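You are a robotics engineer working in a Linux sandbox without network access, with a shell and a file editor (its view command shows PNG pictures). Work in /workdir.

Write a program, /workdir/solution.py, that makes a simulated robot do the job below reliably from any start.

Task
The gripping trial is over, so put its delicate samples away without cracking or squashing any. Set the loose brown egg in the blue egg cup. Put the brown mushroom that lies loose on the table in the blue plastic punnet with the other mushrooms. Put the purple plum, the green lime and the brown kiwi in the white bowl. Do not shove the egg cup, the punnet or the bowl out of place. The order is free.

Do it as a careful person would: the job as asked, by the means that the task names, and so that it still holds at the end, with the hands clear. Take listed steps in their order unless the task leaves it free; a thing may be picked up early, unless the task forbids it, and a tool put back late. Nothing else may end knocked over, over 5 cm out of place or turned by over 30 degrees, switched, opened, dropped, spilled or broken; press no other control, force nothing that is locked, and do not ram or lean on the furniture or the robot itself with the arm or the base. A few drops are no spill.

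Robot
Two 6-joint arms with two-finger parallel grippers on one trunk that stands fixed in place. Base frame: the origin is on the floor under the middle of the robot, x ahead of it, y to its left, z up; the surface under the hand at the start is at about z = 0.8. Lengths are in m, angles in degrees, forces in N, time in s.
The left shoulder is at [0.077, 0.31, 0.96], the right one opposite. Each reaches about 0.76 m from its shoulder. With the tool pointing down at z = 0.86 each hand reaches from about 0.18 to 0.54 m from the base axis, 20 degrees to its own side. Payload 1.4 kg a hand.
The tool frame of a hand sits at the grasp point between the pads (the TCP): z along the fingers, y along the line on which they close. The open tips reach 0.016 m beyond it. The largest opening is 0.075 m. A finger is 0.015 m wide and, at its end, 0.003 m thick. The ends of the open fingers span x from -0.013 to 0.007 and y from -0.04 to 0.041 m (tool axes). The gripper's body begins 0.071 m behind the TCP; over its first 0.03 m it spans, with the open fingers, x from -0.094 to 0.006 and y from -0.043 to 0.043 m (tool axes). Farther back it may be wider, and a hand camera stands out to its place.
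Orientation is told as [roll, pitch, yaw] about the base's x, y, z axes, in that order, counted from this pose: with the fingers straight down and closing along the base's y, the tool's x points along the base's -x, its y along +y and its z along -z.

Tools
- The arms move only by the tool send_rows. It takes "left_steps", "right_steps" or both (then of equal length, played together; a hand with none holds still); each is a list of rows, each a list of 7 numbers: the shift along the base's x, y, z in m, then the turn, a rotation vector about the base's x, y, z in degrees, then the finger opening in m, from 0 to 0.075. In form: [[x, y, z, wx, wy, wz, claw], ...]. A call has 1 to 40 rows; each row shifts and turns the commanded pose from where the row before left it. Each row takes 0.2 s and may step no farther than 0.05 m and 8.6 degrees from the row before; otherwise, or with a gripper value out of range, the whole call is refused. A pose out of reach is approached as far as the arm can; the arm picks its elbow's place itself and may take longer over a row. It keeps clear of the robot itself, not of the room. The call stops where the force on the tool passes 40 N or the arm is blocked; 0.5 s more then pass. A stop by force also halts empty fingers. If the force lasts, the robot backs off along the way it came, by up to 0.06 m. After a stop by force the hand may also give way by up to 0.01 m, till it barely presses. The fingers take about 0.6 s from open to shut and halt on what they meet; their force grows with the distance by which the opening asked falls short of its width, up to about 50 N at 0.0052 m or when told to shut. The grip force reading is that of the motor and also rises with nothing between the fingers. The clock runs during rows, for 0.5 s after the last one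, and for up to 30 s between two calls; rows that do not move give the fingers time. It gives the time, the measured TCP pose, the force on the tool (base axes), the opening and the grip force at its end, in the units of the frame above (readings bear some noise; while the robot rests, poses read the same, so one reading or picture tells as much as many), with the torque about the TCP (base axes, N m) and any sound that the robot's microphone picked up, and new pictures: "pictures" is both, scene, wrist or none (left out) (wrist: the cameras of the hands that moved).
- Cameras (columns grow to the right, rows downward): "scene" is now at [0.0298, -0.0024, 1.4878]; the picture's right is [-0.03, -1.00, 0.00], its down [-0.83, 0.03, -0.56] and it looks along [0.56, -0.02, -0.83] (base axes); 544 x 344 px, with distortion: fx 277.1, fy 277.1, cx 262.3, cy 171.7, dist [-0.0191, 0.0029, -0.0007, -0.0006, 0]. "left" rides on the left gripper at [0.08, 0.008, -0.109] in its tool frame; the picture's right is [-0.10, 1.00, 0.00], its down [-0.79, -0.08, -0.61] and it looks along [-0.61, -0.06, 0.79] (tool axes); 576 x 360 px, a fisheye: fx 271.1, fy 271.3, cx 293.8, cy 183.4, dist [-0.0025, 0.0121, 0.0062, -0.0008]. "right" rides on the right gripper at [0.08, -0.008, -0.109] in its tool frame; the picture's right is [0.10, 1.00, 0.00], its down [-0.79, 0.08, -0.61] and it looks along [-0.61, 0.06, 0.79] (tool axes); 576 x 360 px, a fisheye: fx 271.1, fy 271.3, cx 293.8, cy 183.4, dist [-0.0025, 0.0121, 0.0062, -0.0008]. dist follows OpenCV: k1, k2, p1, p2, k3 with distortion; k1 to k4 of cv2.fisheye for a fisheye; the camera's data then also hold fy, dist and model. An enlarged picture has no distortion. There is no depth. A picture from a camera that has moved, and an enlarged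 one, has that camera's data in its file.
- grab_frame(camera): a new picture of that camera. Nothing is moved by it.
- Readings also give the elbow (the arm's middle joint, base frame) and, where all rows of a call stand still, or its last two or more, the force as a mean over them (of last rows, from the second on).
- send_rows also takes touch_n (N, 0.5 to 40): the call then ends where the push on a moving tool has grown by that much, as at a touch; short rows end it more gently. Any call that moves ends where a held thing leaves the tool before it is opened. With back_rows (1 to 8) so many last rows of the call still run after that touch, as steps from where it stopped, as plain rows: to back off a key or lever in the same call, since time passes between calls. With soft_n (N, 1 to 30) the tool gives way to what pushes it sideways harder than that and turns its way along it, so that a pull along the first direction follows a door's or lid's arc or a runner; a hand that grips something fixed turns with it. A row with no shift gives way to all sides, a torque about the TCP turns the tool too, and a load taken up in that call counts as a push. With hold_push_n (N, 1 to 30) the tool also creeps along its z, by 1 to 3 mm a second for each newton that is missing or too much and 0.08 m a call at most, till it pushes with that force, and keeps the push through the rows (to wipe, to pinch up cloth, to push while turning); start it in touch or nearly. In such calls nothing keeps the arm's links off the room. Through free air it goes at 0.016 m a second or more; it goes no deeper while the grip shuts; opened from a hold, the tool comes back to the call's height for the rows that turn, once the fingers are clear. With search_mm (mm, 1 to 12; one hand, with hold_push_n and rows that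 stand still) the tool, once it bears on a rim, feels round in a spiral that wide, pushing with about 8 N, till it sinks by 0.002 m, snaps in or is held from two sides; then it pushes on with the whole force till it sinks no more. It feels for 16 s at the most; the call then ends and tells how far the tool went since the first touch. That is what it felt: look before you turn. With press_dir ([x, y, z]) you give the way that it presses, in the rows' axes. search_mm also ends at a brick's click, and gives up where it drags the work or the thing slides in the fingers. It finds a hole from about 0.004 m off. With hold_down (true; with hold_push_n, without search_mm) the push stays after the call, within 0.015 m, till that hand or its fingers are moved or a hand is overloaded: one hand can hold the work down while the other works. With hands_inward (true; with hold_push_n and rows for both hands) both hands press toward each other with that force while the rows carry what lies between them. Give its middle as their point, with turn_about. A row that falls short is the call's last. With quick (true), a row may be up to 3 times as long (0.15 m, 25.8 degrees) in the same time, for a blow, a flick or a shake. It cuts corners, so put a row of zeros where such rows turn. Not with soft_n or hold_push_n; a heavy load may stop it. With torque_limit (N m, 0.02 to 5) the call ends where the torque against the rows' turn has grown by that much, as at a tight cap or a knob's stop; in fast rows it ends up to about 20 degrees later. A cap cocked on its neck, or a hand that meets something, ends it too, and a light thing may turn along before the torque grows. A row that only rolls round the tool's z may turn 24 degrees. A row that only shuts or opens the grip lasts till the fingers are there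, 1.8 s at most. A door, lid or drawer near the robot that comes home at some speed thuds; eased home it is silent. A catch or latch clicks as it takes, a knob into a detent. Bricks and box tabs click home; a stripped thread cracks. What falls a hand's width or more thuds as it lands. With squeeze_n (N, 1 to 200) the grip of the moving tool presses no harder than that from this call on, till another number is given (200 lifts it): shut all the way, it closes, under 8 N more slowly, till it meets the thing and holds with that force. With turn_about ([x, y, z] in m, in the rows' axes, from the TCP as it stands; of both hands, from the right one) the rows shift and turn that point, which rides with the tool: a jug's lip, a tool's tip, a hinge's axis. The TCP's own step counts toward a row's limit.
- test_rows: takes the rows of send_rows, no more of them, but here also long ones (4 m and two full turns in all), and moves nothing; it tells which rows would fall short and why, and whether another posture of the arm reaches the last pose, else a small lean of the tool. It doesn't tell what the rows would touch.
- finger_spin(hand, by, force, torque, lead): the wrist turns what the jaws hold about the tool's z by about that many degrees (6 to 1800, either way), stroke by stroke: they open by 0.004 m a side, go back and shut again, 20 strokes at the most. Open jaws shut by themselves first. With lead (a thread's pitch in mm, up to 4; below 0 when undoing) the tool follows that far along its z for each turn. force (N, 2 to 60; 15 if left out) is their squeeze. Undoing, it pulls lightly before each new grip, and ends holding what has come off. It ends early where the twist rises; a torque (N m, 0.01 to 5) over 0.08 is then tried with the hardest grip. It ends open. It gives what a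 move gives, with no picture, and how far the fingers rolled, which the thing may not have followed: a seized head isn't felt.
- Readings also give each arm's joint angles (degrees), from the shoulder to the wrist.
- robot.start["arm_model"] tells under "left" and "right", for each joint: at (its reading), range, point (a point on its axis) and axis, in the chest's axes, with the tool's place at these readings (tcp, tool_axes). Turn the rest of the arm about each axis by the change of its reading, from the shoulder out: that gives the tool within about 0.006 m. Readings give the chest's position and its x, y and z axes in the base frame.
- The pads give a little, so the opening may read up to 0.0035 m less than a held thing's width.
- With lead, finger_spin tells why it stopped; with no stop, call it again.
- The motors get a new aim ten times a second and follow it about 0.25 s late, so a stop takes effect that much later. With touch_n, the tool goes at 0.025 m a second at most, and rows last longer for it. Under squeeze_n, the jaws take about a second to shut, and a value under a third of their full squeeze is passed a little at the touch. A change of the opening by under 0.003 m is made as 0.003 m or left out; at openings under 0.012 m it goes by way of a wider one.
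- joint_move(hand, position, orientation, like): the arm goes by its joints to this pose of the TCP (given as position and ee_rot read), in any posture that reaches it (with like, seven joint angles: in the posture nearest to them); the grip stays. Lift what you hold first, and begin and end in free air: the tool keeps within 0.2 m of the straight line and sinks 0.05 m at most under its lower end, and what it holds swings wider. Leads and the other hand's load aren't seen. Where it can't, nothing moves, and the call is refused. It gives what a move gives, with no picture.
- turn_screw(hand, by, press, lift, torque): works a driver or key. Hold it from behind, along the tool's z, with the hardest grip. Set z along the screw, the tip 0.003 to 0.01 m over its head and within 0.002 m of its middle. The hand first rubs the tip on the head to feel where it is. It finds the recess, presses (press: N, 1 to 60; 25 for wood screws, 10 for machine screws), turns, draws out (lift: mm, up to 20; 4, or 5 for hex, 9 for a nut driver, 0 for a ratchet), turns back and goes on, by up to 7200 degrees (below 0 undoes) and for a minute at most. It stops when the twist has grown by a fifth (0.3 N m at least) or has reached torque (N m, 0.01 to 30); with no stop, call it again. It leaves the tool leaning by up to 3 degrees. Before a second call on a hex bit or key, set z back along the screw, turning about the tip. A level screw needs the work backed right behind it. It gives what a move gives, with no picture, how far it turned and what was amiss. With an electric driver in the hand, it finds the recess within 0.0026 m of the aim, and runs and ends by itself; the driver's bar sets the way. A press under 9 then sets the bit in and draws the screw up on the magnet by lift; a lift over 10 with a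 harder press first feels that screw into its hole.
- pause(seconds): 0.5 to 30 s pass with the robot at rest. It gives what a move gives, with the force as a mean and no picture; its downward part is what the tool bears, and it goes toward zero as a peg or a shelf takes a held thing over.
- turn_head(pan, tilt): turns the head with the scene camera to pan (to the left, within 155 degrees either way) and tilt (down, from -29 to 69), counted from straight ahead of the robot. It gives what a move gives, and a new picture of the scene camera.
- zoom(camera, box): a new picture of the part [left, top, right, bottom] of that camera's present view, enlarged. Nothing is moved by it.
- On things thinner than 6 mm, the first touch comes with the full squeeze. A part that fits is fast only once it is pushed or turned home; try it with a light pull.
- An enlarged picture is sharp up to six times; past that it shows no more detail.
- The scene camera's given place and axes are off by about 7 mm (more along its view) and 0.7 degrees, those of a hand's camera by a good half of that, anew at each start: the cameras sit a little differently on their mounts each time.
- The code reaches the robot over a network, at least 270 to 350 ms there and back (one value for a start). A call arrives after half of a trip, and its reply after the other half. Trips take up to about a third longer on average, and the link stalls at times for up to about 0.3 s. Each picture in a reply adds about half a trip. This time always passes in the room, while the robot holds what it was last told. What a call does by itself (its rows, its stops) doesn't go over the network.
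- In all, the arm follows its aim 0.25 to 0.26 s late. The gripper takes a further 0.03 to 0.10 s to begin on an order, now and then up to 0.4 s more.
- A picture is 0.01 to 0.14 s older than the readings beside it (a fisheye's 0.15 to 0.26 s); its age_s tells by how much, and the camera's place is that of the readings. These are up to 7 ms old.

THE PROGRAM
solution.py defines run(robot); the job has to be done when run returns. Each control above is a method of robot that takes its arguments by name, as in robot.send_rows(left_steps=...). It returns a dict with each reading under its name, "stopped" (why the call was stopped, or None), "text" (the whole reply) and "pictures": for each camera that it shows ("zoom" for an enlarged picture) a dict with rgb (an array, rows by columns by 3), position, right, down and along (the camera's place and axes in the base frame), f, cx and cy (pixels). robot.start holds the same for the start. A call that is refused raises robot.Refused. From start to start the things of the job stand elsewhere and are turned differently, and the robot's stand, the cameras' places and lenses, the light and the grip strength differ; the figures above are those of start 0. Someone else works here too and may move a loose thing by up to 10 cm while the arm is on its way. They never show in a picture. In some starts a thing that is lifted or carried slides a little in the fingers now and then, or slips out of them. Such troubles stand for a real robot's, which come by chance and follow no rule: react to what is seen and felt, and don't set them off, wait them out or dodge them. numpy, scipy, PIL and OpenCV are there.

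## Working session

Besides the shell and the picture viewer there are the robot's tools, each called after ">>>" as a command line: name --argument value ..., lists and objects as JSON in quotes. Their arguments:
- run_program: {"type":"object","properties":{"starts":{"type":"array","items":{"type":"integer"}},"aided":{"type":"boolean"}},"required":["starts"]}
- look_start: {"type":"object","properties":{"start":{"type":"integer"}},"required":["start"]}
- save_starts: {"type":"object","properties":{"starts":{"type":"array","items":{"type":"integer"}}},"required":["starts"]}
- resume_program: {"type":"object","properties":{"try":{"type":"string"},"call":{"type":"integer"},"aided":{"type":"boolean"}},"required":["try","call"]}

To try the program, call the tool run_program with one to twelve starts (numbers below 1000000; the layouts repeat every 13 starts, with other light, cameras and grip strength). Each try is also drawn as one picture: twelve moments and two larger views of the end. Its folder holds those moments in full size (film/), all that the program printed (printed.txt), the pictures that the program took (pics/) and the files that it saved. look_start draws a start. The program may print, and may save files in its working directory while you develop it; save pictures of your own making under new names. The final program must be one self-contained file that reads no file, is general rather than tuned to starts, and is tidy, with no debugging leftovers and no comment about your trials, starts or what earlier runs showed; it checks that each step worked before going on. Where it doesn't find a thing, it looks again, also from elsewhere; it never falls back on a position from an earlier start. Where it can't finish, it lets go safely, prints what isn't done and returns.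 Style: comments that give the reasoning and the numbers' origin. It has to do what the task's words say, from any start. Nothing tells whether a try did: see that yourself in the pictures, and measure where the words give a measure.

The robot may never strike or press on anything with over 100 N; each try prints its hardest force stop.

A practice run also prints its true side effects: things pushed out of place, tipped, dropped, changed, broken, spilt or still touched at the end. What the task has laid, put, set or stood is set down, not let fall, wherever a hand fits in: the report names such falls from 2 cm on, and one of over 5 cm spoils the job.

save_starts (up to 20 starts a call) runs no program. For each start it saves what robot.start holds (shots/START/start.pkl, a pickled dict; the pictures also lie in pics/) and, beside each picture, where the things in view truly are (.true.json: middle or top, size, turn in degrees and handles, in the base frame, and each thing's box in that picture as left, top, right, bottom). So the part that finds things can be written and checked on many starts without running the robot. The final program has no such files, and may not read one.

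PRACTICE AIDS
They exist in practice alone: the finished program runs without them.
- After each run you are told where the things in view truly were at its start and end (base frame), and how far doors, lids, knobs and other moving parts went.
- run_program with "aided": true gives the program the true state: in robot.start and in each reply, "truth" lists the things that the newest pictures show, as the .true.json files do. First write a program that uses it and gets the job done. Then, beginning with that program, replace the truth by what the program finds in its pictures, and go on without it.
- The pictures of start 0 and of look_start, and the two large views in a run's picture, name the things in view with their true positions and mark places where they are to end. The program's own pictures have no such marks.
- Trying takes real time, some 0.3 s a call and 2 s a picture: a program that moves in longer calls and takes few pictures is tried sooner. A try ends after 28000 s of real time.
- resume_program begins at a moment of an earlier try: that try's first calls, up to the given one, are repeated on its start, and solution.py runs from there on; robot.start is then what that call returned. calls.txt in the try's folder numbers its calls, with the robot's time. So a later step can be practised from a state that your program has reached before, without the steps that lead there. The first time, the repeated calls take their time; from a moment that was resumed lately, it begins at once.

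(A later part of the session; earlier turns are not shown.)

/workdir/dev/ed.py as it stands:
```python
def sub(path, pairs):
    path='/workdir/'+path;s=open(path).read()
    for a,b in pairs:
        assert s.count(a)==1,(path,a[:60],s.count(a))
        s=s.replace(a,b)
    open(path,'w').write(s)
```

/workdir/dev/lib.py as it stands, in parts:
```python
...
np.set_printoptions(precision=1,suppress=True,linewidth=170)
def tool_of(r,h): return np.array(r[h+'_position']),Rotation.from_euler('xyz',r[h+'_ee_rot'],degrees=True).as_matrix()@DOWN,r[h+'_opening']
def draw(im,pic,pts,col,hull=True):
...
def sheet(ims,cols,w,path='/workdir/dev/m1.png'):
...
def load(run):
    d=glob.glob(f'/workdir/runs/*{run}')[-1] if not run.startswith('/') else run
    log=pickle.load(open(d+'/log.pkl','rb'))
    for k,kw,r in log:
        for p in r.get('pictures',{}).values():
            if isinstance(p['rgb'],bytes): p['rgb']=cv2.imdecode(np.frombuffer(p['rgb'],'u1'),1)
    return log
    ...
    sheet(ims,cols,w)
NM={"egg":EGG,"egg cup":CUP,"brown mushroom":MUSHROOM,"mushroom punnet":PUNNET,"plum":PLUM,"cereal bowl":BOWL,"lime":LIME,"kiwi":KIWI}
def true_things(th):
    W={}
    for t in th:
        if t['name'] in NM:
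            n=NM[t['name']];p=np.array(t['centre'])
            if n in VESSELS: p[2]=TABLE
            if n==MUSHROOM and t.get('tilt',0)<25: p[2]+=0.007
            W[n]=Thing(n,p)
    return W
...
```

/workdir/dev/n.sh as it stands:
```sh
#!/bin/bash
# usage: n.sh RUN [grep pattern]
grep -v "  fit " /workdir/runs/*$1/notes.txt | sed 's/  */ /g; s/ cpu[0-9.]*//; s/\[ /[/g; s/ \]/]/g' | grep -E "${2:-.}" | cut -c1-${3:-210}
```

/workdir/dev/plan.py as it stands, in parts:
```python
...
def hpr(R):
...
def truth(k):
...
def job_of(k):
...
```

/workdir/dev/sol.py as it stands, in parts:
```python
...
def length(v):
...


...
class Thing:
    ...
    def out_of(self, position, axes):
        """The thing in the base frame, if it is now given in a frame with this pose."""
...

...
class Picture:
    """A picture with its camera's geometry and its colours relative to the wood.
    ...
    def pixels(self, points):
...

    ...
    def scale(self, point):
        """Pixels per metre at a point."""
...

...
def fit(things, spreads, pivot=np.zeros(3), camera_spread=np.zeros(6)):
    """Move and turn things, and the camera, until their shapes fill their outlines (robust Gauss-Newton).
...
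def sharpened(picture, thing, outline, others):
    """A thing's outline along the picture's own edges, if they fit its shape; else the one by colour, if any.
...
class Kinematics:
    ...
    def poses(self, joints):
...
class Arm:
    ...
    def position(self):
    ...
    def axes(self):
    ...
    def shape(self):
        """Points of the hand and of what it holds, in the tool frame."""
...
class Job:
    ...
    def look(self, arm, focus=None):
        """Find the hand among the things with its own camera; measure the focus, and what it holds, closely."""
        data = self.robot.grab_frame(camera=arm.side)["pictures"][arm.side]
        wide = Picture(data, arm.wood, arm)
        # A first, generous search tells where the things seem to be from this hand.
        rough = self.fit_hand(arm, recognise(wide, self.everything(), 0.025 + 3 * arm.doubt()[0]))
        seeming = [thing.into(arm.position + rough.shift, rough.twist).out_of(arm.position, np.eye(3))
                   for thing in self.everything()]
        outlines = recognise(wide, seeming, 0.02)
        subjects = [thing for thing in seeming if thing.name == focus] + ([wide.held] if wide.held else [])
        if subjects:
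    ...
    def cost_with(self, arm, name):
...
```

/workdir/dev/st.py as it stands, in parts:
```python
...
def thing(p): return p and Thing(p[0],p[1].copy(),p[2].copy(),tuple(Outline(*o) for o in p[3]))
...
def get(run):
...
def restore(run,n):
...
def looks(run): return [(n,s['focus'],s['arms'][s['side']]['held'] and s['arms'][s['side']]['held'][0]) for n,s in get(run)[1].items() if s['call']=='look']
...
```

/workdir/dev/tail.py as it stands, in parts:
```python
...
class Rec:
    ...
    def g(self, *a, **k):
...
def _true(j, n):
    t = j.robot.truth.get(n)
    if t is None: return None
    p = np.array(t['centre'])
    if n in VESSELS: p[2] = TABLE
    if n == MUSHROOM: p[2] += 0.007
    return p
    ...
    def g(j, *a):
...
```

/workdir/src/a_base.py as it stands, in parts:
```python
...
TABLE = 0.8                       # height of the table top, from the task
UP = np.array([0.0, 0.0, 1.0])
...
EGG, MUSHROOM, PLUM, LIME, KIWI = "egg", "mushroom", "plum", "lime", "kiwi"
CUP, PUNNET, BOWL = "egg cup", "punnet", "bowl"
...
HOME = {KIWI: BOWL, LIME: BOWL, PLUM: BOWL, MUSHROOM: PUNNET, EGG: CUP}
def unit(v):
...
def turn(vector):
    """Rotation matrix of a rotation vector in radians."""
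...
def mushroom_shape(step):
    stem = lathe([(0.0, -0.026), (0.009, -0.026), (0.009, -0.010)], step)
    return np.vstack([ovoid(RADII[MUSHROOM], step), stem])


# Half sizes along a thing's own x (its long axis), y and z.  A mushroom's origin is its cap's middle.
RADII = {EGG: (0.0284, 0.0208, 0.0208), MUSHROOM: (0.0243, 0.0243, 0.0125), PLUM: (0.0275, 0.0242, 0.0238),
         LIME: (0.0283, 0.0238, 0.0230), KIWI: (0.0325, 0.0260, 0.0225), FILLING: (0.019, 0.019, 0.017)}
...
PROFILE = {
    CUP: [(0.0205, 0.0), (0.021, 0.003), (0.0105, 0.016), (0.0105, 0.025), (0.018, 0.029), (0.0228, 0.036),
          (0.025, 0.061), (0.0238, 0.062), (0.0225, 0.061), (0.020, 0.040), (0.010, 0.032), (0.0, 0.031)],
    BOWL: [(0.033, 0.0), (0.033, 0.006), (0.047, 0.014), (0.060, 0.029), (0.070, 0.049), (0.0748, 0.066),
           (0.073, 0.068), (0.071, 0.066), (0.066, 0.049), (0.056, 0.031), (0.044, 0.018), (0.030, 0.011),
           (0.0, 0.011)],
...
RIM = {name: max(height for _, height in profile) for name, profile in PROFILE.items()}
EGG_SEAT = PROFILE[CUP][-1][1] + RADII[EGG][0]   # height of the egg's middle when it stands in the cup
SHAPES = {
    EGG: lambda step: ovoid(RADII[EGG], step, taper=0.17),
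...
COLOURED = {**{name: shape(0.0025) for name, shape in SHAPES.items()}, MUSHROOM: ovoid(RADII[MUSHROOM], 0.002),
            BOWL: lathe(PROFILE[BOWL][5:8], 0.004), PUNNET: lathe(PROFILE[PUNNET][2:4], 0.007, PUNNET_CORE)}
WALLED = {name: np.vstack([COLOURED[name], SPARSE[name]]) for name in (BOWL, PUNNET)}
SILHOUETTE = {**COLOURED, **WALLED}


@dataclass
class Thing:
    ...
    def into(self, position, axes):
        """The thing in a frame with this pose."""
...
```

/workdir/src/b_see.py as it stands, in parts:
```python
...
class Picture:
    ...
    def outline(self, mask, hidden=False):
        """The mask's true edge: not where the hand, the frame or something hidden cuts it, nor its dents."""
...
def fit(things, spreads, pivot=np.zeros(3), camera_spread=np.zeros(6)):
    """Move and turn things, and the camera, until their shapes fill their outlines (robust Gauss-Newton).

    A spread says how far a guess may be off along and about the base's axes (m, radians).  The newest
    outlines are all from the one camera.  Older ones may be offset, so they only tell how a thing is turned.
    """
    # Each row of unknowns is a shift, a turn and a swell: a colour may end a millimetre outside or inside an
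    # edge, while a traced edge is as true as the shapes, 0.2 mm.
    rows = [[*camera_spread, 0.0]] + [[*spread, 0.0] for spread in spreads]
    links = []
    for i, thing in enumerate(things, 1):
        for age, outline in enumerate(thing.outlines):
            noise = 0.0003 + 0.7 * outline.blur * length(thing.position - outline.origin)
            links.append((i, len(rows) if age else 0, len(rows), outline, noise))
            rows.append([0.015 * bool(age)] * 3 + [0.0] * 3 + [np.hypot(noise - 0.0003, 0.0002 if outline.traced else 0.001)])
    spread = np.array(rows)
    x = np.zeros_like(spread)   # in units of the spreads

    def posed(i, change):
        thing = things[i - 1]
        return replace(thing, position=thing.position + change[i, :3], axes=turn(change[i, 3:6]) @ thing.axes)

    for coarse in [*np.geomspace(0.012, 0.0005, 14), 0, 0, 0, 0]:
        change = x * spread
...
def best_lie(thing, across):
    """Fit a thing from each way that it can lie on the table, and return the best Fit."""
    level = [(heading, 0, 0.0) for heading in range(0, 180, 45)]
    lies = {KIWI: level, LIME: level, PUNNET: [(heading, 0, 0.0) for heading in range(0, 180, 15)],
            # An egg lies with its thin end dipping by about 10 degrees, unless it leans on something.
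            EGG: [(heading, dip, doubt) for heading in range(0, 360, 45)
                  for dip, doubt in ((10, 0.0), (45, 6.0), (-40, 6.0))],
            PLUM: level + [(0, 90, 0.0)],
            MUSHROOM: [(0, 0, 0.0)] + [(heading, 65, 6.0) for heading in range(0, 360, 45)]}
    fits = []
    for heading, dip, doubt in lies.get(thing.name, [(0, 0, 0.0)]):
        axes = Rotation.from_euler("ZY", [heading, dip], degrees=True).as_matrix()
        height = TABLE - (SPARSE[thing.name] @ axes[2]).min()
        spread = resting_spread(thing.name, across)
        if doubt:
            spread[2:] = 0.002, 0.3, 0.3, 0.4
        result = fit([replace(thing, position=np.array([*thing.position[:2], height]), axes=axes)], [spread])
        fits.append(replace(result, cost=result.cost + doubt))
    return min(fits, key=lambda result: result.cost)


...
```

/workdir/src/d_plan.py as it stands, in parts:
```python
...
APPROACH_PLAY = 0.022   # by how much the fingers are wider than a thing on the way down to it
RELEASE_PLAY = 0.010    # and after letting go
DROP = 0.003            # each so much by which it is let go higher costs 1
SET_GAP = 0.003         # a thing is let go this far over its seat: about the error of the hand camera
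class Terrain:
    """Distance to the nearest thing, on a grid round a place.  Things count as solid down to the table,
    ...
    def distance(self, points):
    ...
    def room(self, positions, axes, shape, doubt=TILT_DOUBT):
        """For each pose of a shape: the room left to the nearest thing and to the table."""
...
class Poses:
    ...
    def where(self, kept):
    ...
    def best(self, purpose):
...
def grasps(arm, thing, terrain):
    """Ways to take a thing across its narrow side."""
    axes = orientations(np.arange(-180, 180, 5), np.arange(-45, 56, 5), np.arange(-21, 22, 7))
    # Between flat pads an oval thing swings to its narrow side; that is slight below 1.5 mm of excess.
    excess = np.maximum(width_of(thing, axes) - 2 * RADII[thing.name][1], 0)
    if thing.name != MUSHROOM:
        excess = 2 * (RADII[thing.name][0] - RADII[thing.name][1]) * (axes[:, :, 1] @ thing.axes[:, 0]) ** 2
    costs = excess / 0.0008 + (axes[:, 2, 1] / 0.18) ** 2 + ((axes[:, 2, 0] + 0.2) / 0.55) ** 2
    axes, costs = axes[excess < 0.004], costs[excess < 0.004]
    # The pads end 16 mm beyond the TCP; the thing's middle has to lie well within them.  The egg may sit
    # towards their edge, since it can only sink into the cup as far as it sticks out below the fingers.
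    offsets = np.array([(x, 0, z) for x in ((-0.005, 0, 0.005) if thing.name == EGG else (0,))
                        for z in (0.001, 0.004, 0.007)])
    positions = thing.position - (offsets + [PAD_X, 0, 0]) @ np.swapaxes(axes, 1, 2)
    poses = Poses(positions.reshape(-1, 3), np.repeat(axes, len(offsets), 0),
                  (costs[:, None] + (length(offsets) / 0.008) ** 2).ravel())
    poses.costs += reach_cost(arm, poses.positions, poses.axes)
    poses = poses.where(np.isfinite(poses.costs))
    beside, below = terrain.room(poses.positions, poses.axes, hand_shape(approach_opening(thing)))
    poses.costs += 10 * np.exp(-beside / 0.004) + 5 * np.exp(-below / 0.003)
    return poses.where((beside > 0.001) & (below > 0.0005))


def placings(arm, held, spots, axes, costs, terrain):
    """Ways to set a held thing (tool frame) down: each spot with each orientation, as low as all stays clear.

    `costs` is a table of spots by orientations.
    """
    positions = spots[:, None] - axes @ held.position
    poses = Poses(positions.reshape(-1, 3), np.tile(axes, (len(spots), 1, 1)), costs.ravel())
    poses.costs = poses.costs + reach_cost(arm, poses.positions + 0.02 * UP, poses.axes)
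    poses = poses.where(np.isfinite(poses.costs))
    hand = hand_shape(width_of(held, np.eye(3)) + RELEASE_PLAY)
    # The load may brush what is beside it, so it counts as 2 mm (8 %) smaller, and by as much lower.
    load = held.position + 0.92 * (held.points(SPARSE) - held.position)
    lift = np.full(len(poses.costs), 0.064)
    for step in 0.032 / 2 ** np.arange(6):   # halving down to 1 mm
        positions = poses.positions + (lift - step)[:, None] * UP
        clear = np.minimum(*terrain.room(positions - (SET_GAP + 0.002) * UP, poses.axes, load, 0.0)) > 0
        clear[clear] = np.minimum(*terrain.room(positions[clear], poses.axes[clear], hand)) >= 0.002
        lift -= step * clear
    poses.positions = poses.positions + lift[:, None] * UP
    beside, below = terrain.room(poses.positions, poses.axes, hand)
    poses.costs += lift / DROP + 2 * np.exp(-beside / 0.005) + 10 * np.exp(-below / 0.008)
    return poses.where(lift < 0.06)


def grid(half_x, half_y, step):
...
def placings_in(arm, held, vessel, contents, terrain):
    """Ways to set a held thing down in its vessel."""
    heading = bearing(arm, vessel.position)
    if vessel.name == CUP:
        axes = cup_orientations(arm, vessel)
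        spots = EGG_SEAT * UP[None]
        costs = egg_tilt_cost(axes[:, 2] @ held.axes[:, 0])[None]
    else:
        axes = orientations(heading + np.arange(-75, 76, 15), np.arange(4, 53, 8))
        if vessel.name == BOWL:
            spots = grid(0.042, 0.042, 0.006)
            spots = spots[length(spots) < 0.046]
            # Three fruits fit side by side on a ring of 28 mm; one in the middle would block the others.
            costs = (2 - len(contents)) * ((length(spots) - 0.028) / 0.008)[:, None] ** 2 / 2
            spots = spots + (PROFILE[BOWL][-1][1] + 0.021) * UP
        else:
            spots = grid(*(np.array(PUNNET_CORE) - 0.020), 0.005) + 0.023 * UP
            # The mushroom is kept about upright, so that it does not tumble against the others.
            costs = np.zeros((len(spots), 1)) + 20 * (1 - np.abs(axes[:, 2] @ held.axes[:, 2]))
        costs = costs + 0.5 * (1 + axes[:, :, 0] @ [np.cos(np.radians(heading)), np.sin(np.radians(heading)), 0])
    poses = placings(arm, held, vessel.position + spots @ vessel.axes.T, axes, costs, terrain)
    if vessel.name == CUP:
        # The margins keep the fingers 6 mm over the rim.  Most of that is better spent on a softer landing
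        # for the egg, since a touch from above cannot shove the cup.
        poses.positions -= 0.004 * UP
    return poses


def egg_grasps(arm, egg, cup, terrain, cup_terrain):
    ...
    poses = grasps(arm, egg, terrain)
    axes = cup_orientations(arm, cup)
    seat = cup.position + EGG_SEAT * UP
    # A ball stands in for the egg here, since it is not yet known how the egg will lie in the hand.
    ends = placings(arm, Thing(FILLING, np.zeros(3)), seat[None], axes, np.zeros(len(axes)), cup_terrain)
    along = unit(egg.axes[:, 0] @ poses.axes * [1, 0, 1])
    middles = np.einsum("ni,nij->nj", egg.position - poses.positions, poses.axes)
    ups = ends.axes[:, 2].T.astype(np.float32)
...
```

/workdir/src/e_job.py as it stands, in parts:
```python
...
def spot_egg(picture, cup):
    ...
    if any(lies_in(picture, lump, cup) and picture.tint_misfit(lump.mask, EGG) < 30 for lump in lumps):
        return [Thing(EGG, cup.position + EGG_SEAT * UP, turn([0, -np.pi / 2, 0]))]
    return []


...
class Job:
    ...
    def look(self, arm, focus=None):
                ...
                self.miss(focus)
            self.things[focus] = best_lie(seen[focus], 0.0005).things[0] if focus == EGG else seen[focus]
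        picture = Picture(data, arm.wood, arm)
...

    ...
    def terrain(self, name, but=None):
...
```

```bash
cd /workdir/dev; cat > v6.py <<'EOF'
from lib import *
C=[]
for run in sorted(glob.glob('/workdir/runs/01[01]_*')):
    log=load(run);W={}
    for n,(k,kw,r) in enumerate(log):
        W.update({t['name']:t for t in r.get('truth') or []})
        m=W.get('brown mushroom')
        if k=='grab_frame' and kw['camera']!='scene' and m and m['centre'][2]<.8205:
            d=r['pictures'][kw['camera']];w=np.array(m['centre'])-d['position'];e=np.degrees(np.arcsin(-w[2]/length(w)))
            if e<32 and length(w)<.24:
                p=Picture(d);u=p.pixels(m['centre']);s=int(.045*p.scale(m['centre']))
                if s<u[0]<576-s and s<u[1]<360-s:
                    im=cv2.resize(d['rgb'][int(u[1])-s:int(u[1])+s,int(u[0])-s:int(u[0])+s,::-1][::-1,::-1],(300,300),interpolation=cv2.INTER_CUBIC);cv2.putText(im,f'{run[-8:]} {n} e{e:.0f}',(3,15),0,.5,(0,255,0),1);C.append((e+60*length(w),im))
C.sort(key=lambda c:c[0]);print(len(C));sheet([c[1] for c in C[:8]],4,300)
EOF
python v6.py
```

```text
10
```

View /workdir/dev/m1.png

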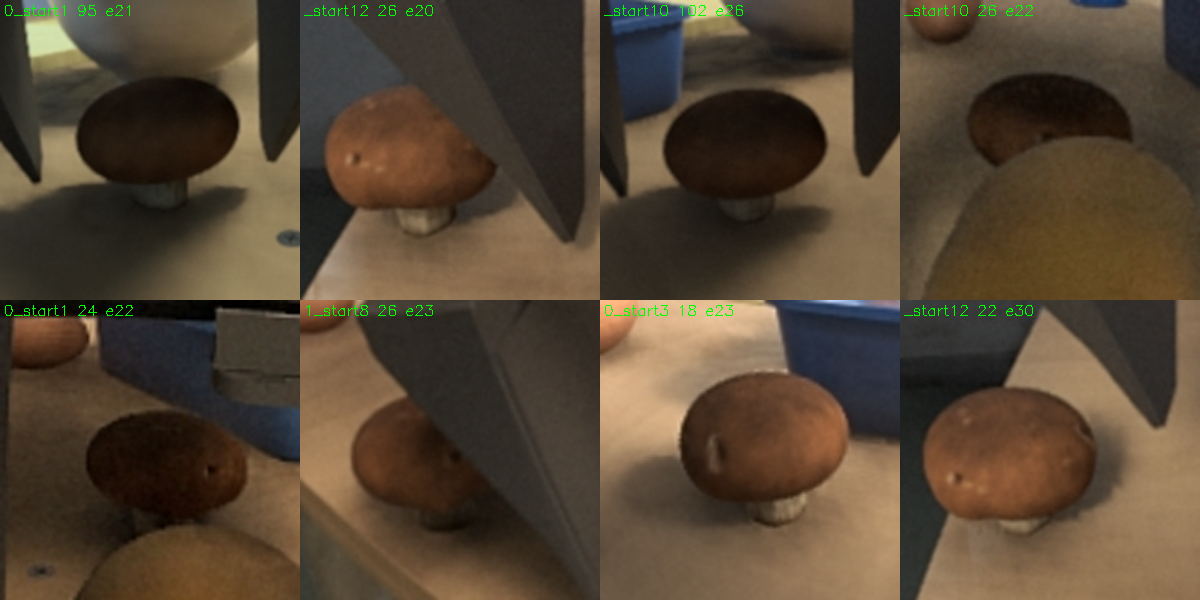

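```bash
cd /workdir; for s in 2 7 9 10; do echo == $s; dev/n.sh 011_start$s "ARRIVED (bowl|punnet)|release|inspect bowl hand" 170 | grep -v "^ release.*\(17[0-9]\|16[0-9]\)$" | sed 's/ t=[0-9]*//; s/ARRIVED //'; done | cut -c1-150; dev/n.sh 011_start11 "^ egg |cost.*egg|^ punnet" | sort | uniq -c | head
```

```text
== 2
#41 bowl at[561.9 -66.2 845.4][-36. 52. 0.]
 release [566.7 -70.8 847.7] h-33/d-28 err[0.7 14.2 -1.3] true [566. -85. 849.] None
#48 inspect bowl hand 1 kiwi[12.6 -10.8 33.5]err[-0.4 1.2 -0.5]
#66 bowl at[548.4 -24.8 857.5][72. 44. 1.]
 release [548.9 -18.9 860.] h-112/d-13 err[-5.1 13.1 -0.] true [554. -32. 860.] None
#73 inspect bowl hand 2 kiwi[10.5 -15.8 33.]err[0.5 0.2 -1.] lime[0.6 31.2 49.7]err[-2.4 -5.8 4.7]
#91 bowl at[502.2 -76.1 879.5][27. 28. -0.]
 release [506.2 -73.2 868.2] h-154/d17 err[-3.8 12.8 -10.8] true [510. -86. 879.] None
#98 inspect bowl hand 3 kiwi[11.8 -20.4 36.7]err[1.8 -4.4 2.7] lime[4.7 38.4 45.7]err[2.7 1.4 1.7] plum[-41.6 0.4 56.6]err[-2.6 -1.6 1.6]
#130 punnet at[594.7 145.3 849.][-16. 36. 0.]
 release [604.6 141. 848.2] h18/d-43 err[0.6 10. -6.8] true [604. 131. 855.] 27
== 7
#32 bowl at[664.7 -66.4 847.8][7. 52. 0.]
 release [664.8 -66.6 850.3] h8/d-32 err[5.8 -0.6 -1.7] true [659. -66. 852.] None
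#39 inspect bowl hand 1 kiwi[18.5 2.2 33.5]err[0.5 0.2 -0.5]
#58 bowl at[596.9 -66.7 868.5][22. 44. -0.]
 release [602.6 -64.5 865.3] h-156/d17 err[-3.4 1.5 -2.7] true [606. -66. 868.] None
#65 inspect bowl hand 2 kiwi[21.1 8. 33.5]err[3.1 1. -0.5] lime[-32.6 4.4 50.8]err[3.4 2.4 1.8]
#84 bowl at[642.7 -84. 876.7][7. 52. 0.]
 release [647. -84.1 881.] h9/d-37 err[-6. -4.1 -3.] true [653. -80. 884.] None
#91 inspect bowl hand 3 kiwi[26.3 11.9 35.7]err[9.3 1.9 1.7] lime[-41.4 -1. 56.8]err[-5.4 -6. 7.8] plum[0.5 -37.5 47.2]err[5.5 -0.5 -1.8]
#123 punnet at[602.6 166.7 837.8][-14. 36. -0.]
 release [614.2 163.1 837.8] h18/d-19 err[-1.8 -4.9 -8.2] true [616. 168. 846.] 15
== 9
#32 bowl at[524.7 -63.6 843.][-23. 44. 0.]
 release [529.1 -65.9 843.3] h158/d23 err[13.1 5.1 -0.7] true [516. -71. 844.] None
#39 inspect bowl hand 1 kiwi[20.5 -10.1 34.5]err[0.5 -0.1 -1.5]
#57 bowl at[472.4 -34.3 858.2][-31. 28. -0.]
 release [475.5 -37.7 853.2] h-29/d-7 err[11.5 2.3 -6.8] true [464. -40. 860.] None
#64 inspect bowl hand 2 kiwi[30.5 -14.5 40.4]err[9.5 -6.5 4.4] lime[-21. 9.7 44.4]err[9. -7.3 -4.6]
#82 bowl at[487.9 -92.9 875.4][59. 28. 0.]
 release [487. -93.2 871.] h-122/d22 err[11. 0.8 -7.] true [476. -94. 878.] None
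#89 inspect bowl hand 3 kiwi[22.9 -2.9 34.9]err[-0.1 2.1 -1.1] lime[-28.9 18.1 47.8]err[0.1 1.1 -0.2] plum[-19.3 -31.1 53.5]err[-0.3 -0.1 3.5]
#109 punnet at[476.1 177.4 835.6][-1. 4. 0.]
 release [482.4 176.8 829.5] h14/d-1 err[10.4 -0.2 -6.5] true [472. 177. 836.] 6
 release [424.1 420.3 875.8] h-137/d87 err[7.1 6.3 -0.2] true [417. 414. 876.] 156
== 10
#32 bowl at[678.4 -144. 848.1][14. 52. -0.]
 release [681.4 -142.9 847.9] h14/d-35 err[-9.6 0.1 -2.1] true [691. -143. 850.] None
#39 inspect bowl hand 1 kiwi[24.5 5.4 33.7]err[2.5 1.4 -1.3]
#58 bowl at[627.1 -165.2 863.1][29. 44. 0.]
 release [632.9 -162.1 865.8] h32/d-14 err[-9.1 1.9 -2.2] true [642. -164. 868.] None
#65 inspect bowl hand 2 kiwi[28.4 9. 37.]err[7.4 4. 2.] lime[-21.6 -13.1 50.2]err[7.4 3.9 2.2]
#83 bowl at[654.4 -121.4 882.6][14. 52. 0.]
 release [659.2 -119.8 885.5] h-167/d18 err[-15.8 -7.8 -0.5] true [675. -112. 886.] None
#90 inspect bowl hand 3 kiwi[26.7 -1.8 33.7]err[4.7 -5.8 -1.3] lime[-23.5 -20.1 46.5]err[4.5 -1.1 -1.5] plum[-19.1 28.2 50.9]err[4.9 -0.8 -0.1]
#110 punnet at[631.4 77.1 845.9][-6. 44. 0.]
 release [643.8 75.2 848.7] h25/d-16 err[-7.2 -4.8 -5.3] true [651. 80. 854.] 14
      6  cost left egg inf
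      6  cost right egg inf
      1  egg [612. 179.5 820.4] h-13/d11 err[-1. -2.5 -4.6]
      1  egg cup [592.9 281.8 800.] h0/d-0 err[-7.1 -8.2 -0.]
      1  punnet [582.5 61.3 800.] h1/d-0 err[-5.5 -7.7 0.]
```

```bash
cd /workdir/dev; python - <<'EOF'
from ed import sub
sub('src/a_base.py',[
("[(0.0, -0.026), (0.009, -0.026), (0.009, -0.010)]","[(0.0, -0.0238), (0.009, -0.0238), (0.009, -0.012)]"),
("EGG: (0.0284, 0.0208, 0.0208), MUSHROOM: (0.0243, 0.0243, 0.0125)","EGG: (0.0286, 0.0211, 0.0211), MUSHROOM: (0.0243, 0.0243, 0.0143)"),
("""(0.0238, 0.062), (0.0225, 0.061), (0.020, 0.040), (0.010, 0.032), (0.0, 0.031)],""","""(0.0238, 0.062), (0.0225, 0.061), (0.0183, 0.048), (0.013, 0.038), (0.0, 0.031)],"""),
("EGG_SEAT = PROFILE[CUP][-1][1] + RADII[EGG][0]   # height of the egg's middle when it stands in the cup\n",
 "EGG_SEATS = (0.060, 0.068)   # height of the egg's middle in the cup, with its thin end down and up\n"),
("SILHOUETTE = {**COLOURED, **WALLED}\n","SILHOUETTE = {**COLOURED, **WALLED}\nROUGHNESS = {MUSHROOM: 0.001, PLUM: 0.0005, LIME: 0.0005, KIWI: 0.0005}   # against the shapes; others 0.2 mm\n"),
])
sub('src/b_see.py',[
("""    # edge, while a traced edge is as true as the shapes, 0.2 mm.
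""","""    # edge, while a traced edge is as true as the shape.
"""),
("""            rows.append([0.015 * bool(age)] * 3 + [0.0] * 3 + [np.hypot(noise - 0.0003, 0.0002 if outline.traced else 0.001)])
""","""            swell = ROUGHNESS.get(thing.name, 0.0002) if outline.traced else 0.001
            rows.append([0.015 * bool(age)] * 3 + [0.0] * 3 + [np.hypot(noise - 0.0003, swell)])
"""),
("            PLUM: level + [(0, 90, 0.0)],","            PLUM: [(0, 90, 0.0)] + [(heading, 0, 3.0) for heading in range(0, 180, 45)],"),
])
sub('src/d_plan.py',[
("RELEASE_PLAY = 0.010    # and after letting go","RELEASE_PLAY = 0.006    # and after letting go"),
("spots = EGG_SEAT * UP[None]","spots = EGG_SEATS[0] * UP[None]"),
("seat = cup.position + EGG_SEAT * UP","seat = cup.position + EGG_SEATS[0] * UP"),
("""        poses.positions -= 0.004 * UP
""","""        seats = TABLE + np.where(poses.axes[:, 2] @ held.axes[:, 0] < 0, *EGG_SEATS) - poses.axes[:, 2] @ held.position
        poses.positions[:, 2] = np.maximum(poses.positions[:, 2] - 0.003, seats + SET_GAP)
"""),
("# The margins keep the fingers 6 mm over the rim.  Most of that","# The margins keep the fingers 5 mm over the rim.  Most of that"),
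("np.minimum(*terrain.room(positions[clear], poses.axes[clear], hand)) >= 0.002","np.minimum(*terrain.room(positions[clear], poses.axes[clear], hand, 0.035)) >= 0.002"),
("    along = unit(egg.axes[:, 0] @ poses.axes * [1, 0, 1])\n","    along = egg.axes[:, 0] @ poses.axes\n"),
("    # Between flat pads an oval thing swings to its narrow side; that is slight below 1.5 mm of excess.\n","    # Taken askew, an oval thing may swing round or squirt out; up to 1.5 mm of excess width it stays.\n"),
])
sub('src/e_job.py',[
("cup.position + EGG_SEAT * UP","cup.position + EGG_SEATS[1] * UP"),
("best_lie(seen[focus], 0.0005).things[0] if focus == EGG else seen[focus]","best_lie(seen[focus], 0.0005).things[0] if focus in HOME else seen[focus]"),
])
EOF
cat plan.py | cut -c1-220
R="011_start2 011_start4 011_start7 011_start8 011_start9 011_start10 011_start11 011_start12"; sed -i 's/p\[2\] += 0.007/p[2] += 0.0048/' tail.py; sed -i 's/p\[2\]+=0.007/p[2]+=0.0048/' lib.py; python ev.py $R | grep -v "^tr"
```

```text
from lib import *
class R0:
    def __init__(s,k): s.start=pickle.load(open(f'/workdir/shots/{k}/start.pkl','rb'))
def hpr(R):
    e = Rotation.from_matrix(R @ DOWN.T).as_euler('ZXY', degrees=True); return np.array([e[0], -e[2], e[1]]).round(0).astype(int)
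def truth(k):
    W={}
    for j in (k%13,k%13+13,k%13+26):
      for t in json.load(open(f'/workdir/shots/{j}/pics/000_scene.true.json'))['things']:
        if t['name'] in NM and NM[t['name']] not in W:
            T=list(true_things([t]).values())[0];n=T.name;h=d=0
            if n==EGG: h,d=t['yaw']-90,t['tilt']-90
            elif 'corners' in t:
                c=np.array(t['corners']);e=max(c[1]-c[0],c[2]-c[1],key=np.linalg.norm);h=np.degrees(np.arctan2(e[1],e[0]));d=90*(n==PLUM)
            T.axes=Rotation.from_euler('ZY',[h,d],degrees=True).as_matrix();W[n]=T
    return W
FILL=[Thing(FILLING,np.array([x,y,19])/1000) for x,y in((-22,63),(20,35),(-25,-61),(5,-25),(42,-30))]
def job_of(k):
    job=Job(R0(k));job.things=truth(k);job.contents[PUNNET]=list(FILL);return job
if __name__=='__main__':
  for k in range(13):
    job=job_of(k);s=f'{k}'
    for name in HOME:
        if name not in job.things or HOME[name] not in job.things: s+=f' {name}?';continue
        t0=time.process_time();c=[job.cost_with(a,name) for a in job.arms];dt=time.process_time()-t0;arm=job.arms[np.argmin(c)];s+=f' | {name[:4]} {arm.side[0]}{min(c):.0f}'
        if not np.isfinite(min(c)): s+=f' g{min(job.grasps(a,name).least() for a in job.arms):.0f}';continue
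        P,A=(job.egg_grasps(arm) if name==EGG else job.grasps(arm,name)).best('');held=job.things.pop(name).into(P,A)
        P2,A2=job.placings(arm,held).best('');t=held.out_of(P2,A2).into(job.things[HOME[name]].position,np.eye(3));job.contents[HOME[name]].append(t)
        s+=f' {hpr(A) if name==EGG else hpr(A)[1]}>{hpr(A2) if name==EGG else hpr(A2)[1]} {(t.position*1000).round().astype(int)}'
    print(s,f'{dt:.1f}s')
  a=job.arms[0]
  for x,h,p in((.42,0,20),(.52,-55,35)): print(a.slack(np.array([x,.28,1.0]),orientations([h],[p])[0]))
  print(a.slack(np.array([.26,.62,.98]),orientations([55],[12])[0]))
011_start2 18 the bowl is not where it was {'kiwi': 'T74'}
011_start8 81 plum [-7.5 -2.8  2. ] {'bowl': 'T42', 'plum': 'T49'} held [-5.4 -2.2  0.3]
011_start8 125 the punnet is not where it was {'egg': 'T80'}
011_start10 81 plum [-8.8 -1.7  1. ] {'bowl': 'T53', 'plum': 'T55'} held [-3.3  0.4  0.5]
egg 2 [-7.2 -0.2  0.1] [0.4 0.9 0.2]
kiwi 8 [ 0.7 -0.6 -0.7] [1.9 0.8 0.5]
lime 7 [ 0.7 -0.7 -0.1] [0.8 0.6 1.4]
mushroom 2 [ 5.9 -1.7 -6.5] [2.8 0.2 0.2]
plum 4 [-6.6 -1.6  1. ] [1.9 0.8 1.3]
```

```bash
cd /workdir/dev; cat > v7.py <<'EOF'
from st import *
for run in sys.argv[1:]:
  for n,focus,held in looks(run):
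    if not(held and focus) or held in(KIWI,LIME): continue
    job,arm,focus=restore(run,n);got={}
    def sh(p,t,o,a):
        r=sharpened(p,t,o,a);got[t.name]=t,r;return r
    sol.sharpened=sh;job.look(arm,focus);cam=arm.position+arm.axes@(arm.mount+[.08,.008*arm.sign,-.109]);s=''
    post={held:arm.held.out_of(arm.position,arm.axes),focus:job.things[focus]}
    for m in (held,focus):
        t,o=got[m];f=fit([replace(t,outlines=(o,))],[[.05]*3+[.2 if m==held else .03]*3]).things[0]
        s+=f' {m}: free {length(f.position-o.origin)*1000:.1f} used {length(post[m].position-cam)*1000:.1f} e{(post[m].position-job.truth[m].position)*1000}'
    print(run,n,s,'mount',arm.mount*1000,'tilt',job.raw[held].get('tilt'),(arm.axes@arm.held.axes)[2].round(2).tolist())
EOF
python v7.py 011_start8 011_start10 011_start2
```

```text
011_start8 81  plum: free 139.2 used 138.7 e[ 6.2 -5.4  2. ] bowl: free 201.1 used 201.4 e[13.5 -8.6  0. ] mount [-1.7  1.7 -1.3] tilt None [0.38, -0.0, 0.93]
011_start8 112  mushroom: free 149.4 used 141.3 e[13.8 -2.5 -6.1] punnet: free 244.3 used 245.9 e[10.8 -0.9  0.2] mount [ 0.  -4.3  2. ] tilt 9 [0.24, -0.13, 0.96]
011_start8 115  mushroom: free 150.5 used 145.2 e[17.1 -3.1 -6.5] punnet: free 201.5 used 202.2 e[ 8.3 -1.3  0.2] mount [ 0.  -4.3  2. ] tilt 9 [0.25, -0.11, 0.96]
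011_start8 145  egg: free 137.7 used 138.3 e[ 6.8 -0.7 -0.1] egg cup: free 211.5 used 214.0 e[14.4  0.3  0. ] mount [ 0.  -4.3  2. ] tilt 26 [0.91, -0.4, 0.06]
011_start8 148  egg: free 137.7 used 138.4 e[4.4 0.6 0.5] egg cup: free 146.4 used 148.6 e[11.1 -0.2  0.1] mount [ 0.  -4.3  2. ] tilt 22 [0.94, -0.35, -0.02]
011_start10 81  plum: free 137.6 used 137.8 e[-19.8  -5.3   1. ] bowl: free 234.4 used 234.5 e[-11.6  -1.7   0. ] mount [ 2.5 -0.7  2. ] tilt None [-0.41, 0.12, 0.9]
```

```bash
cd /workdir/dev; python - <<'EOF'
from ed import sub
sub('src/a_base.py',[
("MUSHROOM: (0.0243, 0.0243, 0.0143), PLUM: (0.0275, 0.0242, 0.0238)","MUSHROOM: (0.0230, 0.0230, 0.0138), PLUM: (0.0277, 0.0254, 0.0250)"),
])
EOF
cat > bw.py <<'EOF'
from plan import *
out=[]
for k in range(13):
    job=job_of(k);job.contents[BOWL]=[];s=f'{k}';H=[]
    for i,name in enumerate((KIWI,LIME,PLUM)):
        c=[job.cost_with(a,name) for a in job.arms];arm=job.arms[np.argmin(c)]
        P,A=job.grasps(arm,name).best('');held=job.things.pop(name).into(P,A)
        P2,A2=job.placings(arm,held).best('');t=held.out_of(P2,A2).into(job.things[BOWL].position,np.eye(3));p=t.position.copy()
        if i==0: t.position=np.r_[p[:2]*min(1,.019/(length(p[:2])+1e-9)),.034];t.axes=turn(np.arctan2(t.axes[1,0],t.axes[0,0])*UP)
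        else:
            T=Terrain([Thing(BOWL,TABLE*UP)]+[x.out_of(TABLE*UP,np.eye(3)) for x in job.contents[BOWL]],TABLE*UP);g=grid(.046,.046,.002);g=g[length(g)<.047]
            z=np.arange(.03,.1,.001);rest=z[(T.distance(g[:,None]+(z+TABLE)[:,None]*UP)>=.0235).argmax(1)]
            j=(rest+.3*length(g[:,:2]-p[:2])).argmin();t.position=np.r_[g[j,:2],rest[j]]
        job.contents[BOWL].append(t);H.append((p[2],t.position[2]))
        s+=f' | {arm.side[0]}{hpr(A2)[:2]} {(p*1000).round().astype(int)}>{(t.position*1000).round().astype(int)}'
    out.append(H)
    if 'v' in sys.argv: print(s)
out=np.array(out)*1000;print('release',out[...,0].mean(0),'rest',out[...,1].mean(0),out[...,1].max(0),'drop',(out[...,0]-out[...,1]).mean(0),(out[...,0]-out[...,1]).max(0))
EOF
python bw.py; python - <<'EOF'
from ed import sub
sub('src/d_plan.py',[
("""            # Three fruits fit side by side on a ring of 28 mm; one in the middle would block the others.
            costs = (2 - len(contents)) * ((length(spots) - 0.028) / 0.008)[:, None] ** 2 / 2
""","""            # The hand reaches deepest on the far side.  So the first fruit, which takes the bottom, is put
            # on the near side, and the second leaves half of the far side to the third.
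            along, across = (spots @ turn(np.radians(heading) * UP))[:, :2].T
            wish = [np.hypot(along + 0.02, across), np.hypot(along - 0.03, np.abs(across) - 0.026), 0 * along]
            costs = (wish[len(contents)][:, None] / 0.008) ** 2
"""),
])
EOF
python bw.py v
```

```text
release [42.5 60.1 70. ] rest [34.  47.2 55.5] [34. 49. 57.] drop [ 8.5 12.9 14.5] [15. 15. 24.]
0 | r[12 28] [-18   0  43]>[-18   0  34] | r[-33  52] [ 36 -18  57]>[ 36 -12  49] | r[72 44] [-12 -42  69]>[ -2 -42  55]
1 | r[17 44] [-18  -6  50]>[-18  -6  34] | r[17 52] [ 30 -18  69]>[ 34 -20  51] | r[17 52] [ 0 30 77]>[24 30 49]
2 | r[22 44] [-12  -6  46]>[-12  -6  34] | r[37 52] [18 30 70]>[20 36 55] | r[-8 52] [ 24 -24  74]>[24 22 30]
3 | r[21 36] [-18  -6  45]>[-18  -6  34] | r[36 52] [24 30 61]>[24 30 49] | r[66 52] [-18 -42  75]>[-10 -44  63]
4 | r[24 20] [-12  -6  37]>[-12  -6  34] | r[69 44] [18 36 67]>[20 36 55] | r[-36  44] [ 36 -18  66]>[26 20 30]
5 | r[26 28] [-18  -6  39]>[-18  -6  34] | r[56 44] [18 36 61]>[24 30 49] | r[-19  52] [ 18 -30  71]>[ 22 -34  55]
6 | r[17 28] [-18  -6  42]>[-18  -6  34] | r[-28  52] [ 36 -18  61]>[ 36 -16  51] | r[62 44] [ 6 36 67]>[36 -6 30]
7 | r[22 44] [-18  -6  48]>[-18  -6  34] | r[ 7 52] [ 36 -12  64]>[38 -6 49] | r[52 52] [ 0 36 71]>[ 8 40 53]
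8 | r[16 20] [-18  -6  41]>[-18  -6  34] | r[46 44] [24 30 61]>[26 28 49] | r[-44  44] [ 30 -24  64]>[ 30 -26  55]
9 | l[-40  28] [-12  12  40]>[-12  12  34] | r[-31  44] [ 36 -18  59]>[ 30 -24  49] | r[44 20] [-30 -30  65]>[-30 -30  57]
10 | r[14 44] [-18  -6  50]>[-18  -6  34] | r[29 52] [24 30 64]>[24 30 49] | r[-1 52] [ 18 -30  73]>[ 28 -30  55]
11 | r[15 28] [-18  -6  42]>[-18  -6  34] | r[60 44] [18 36 61]>[24 30 49] | r[-45  52] [ 24 -30  66]>[ 26 -32  55]
12 | r[18 28] [-18  -6  42]>[-18  -6  34] | r[-27  52] [ 36 -18  61]>[ 36 -16  51] | r[63 52] [ 0 36 68]>[32 -4 30]
release [43.5 62.8 69.7] rest [34.  50.4 47.5] [34. 55. 63.] drop [ 9.5 12.4 22.2] [16. 18. 44.]
```

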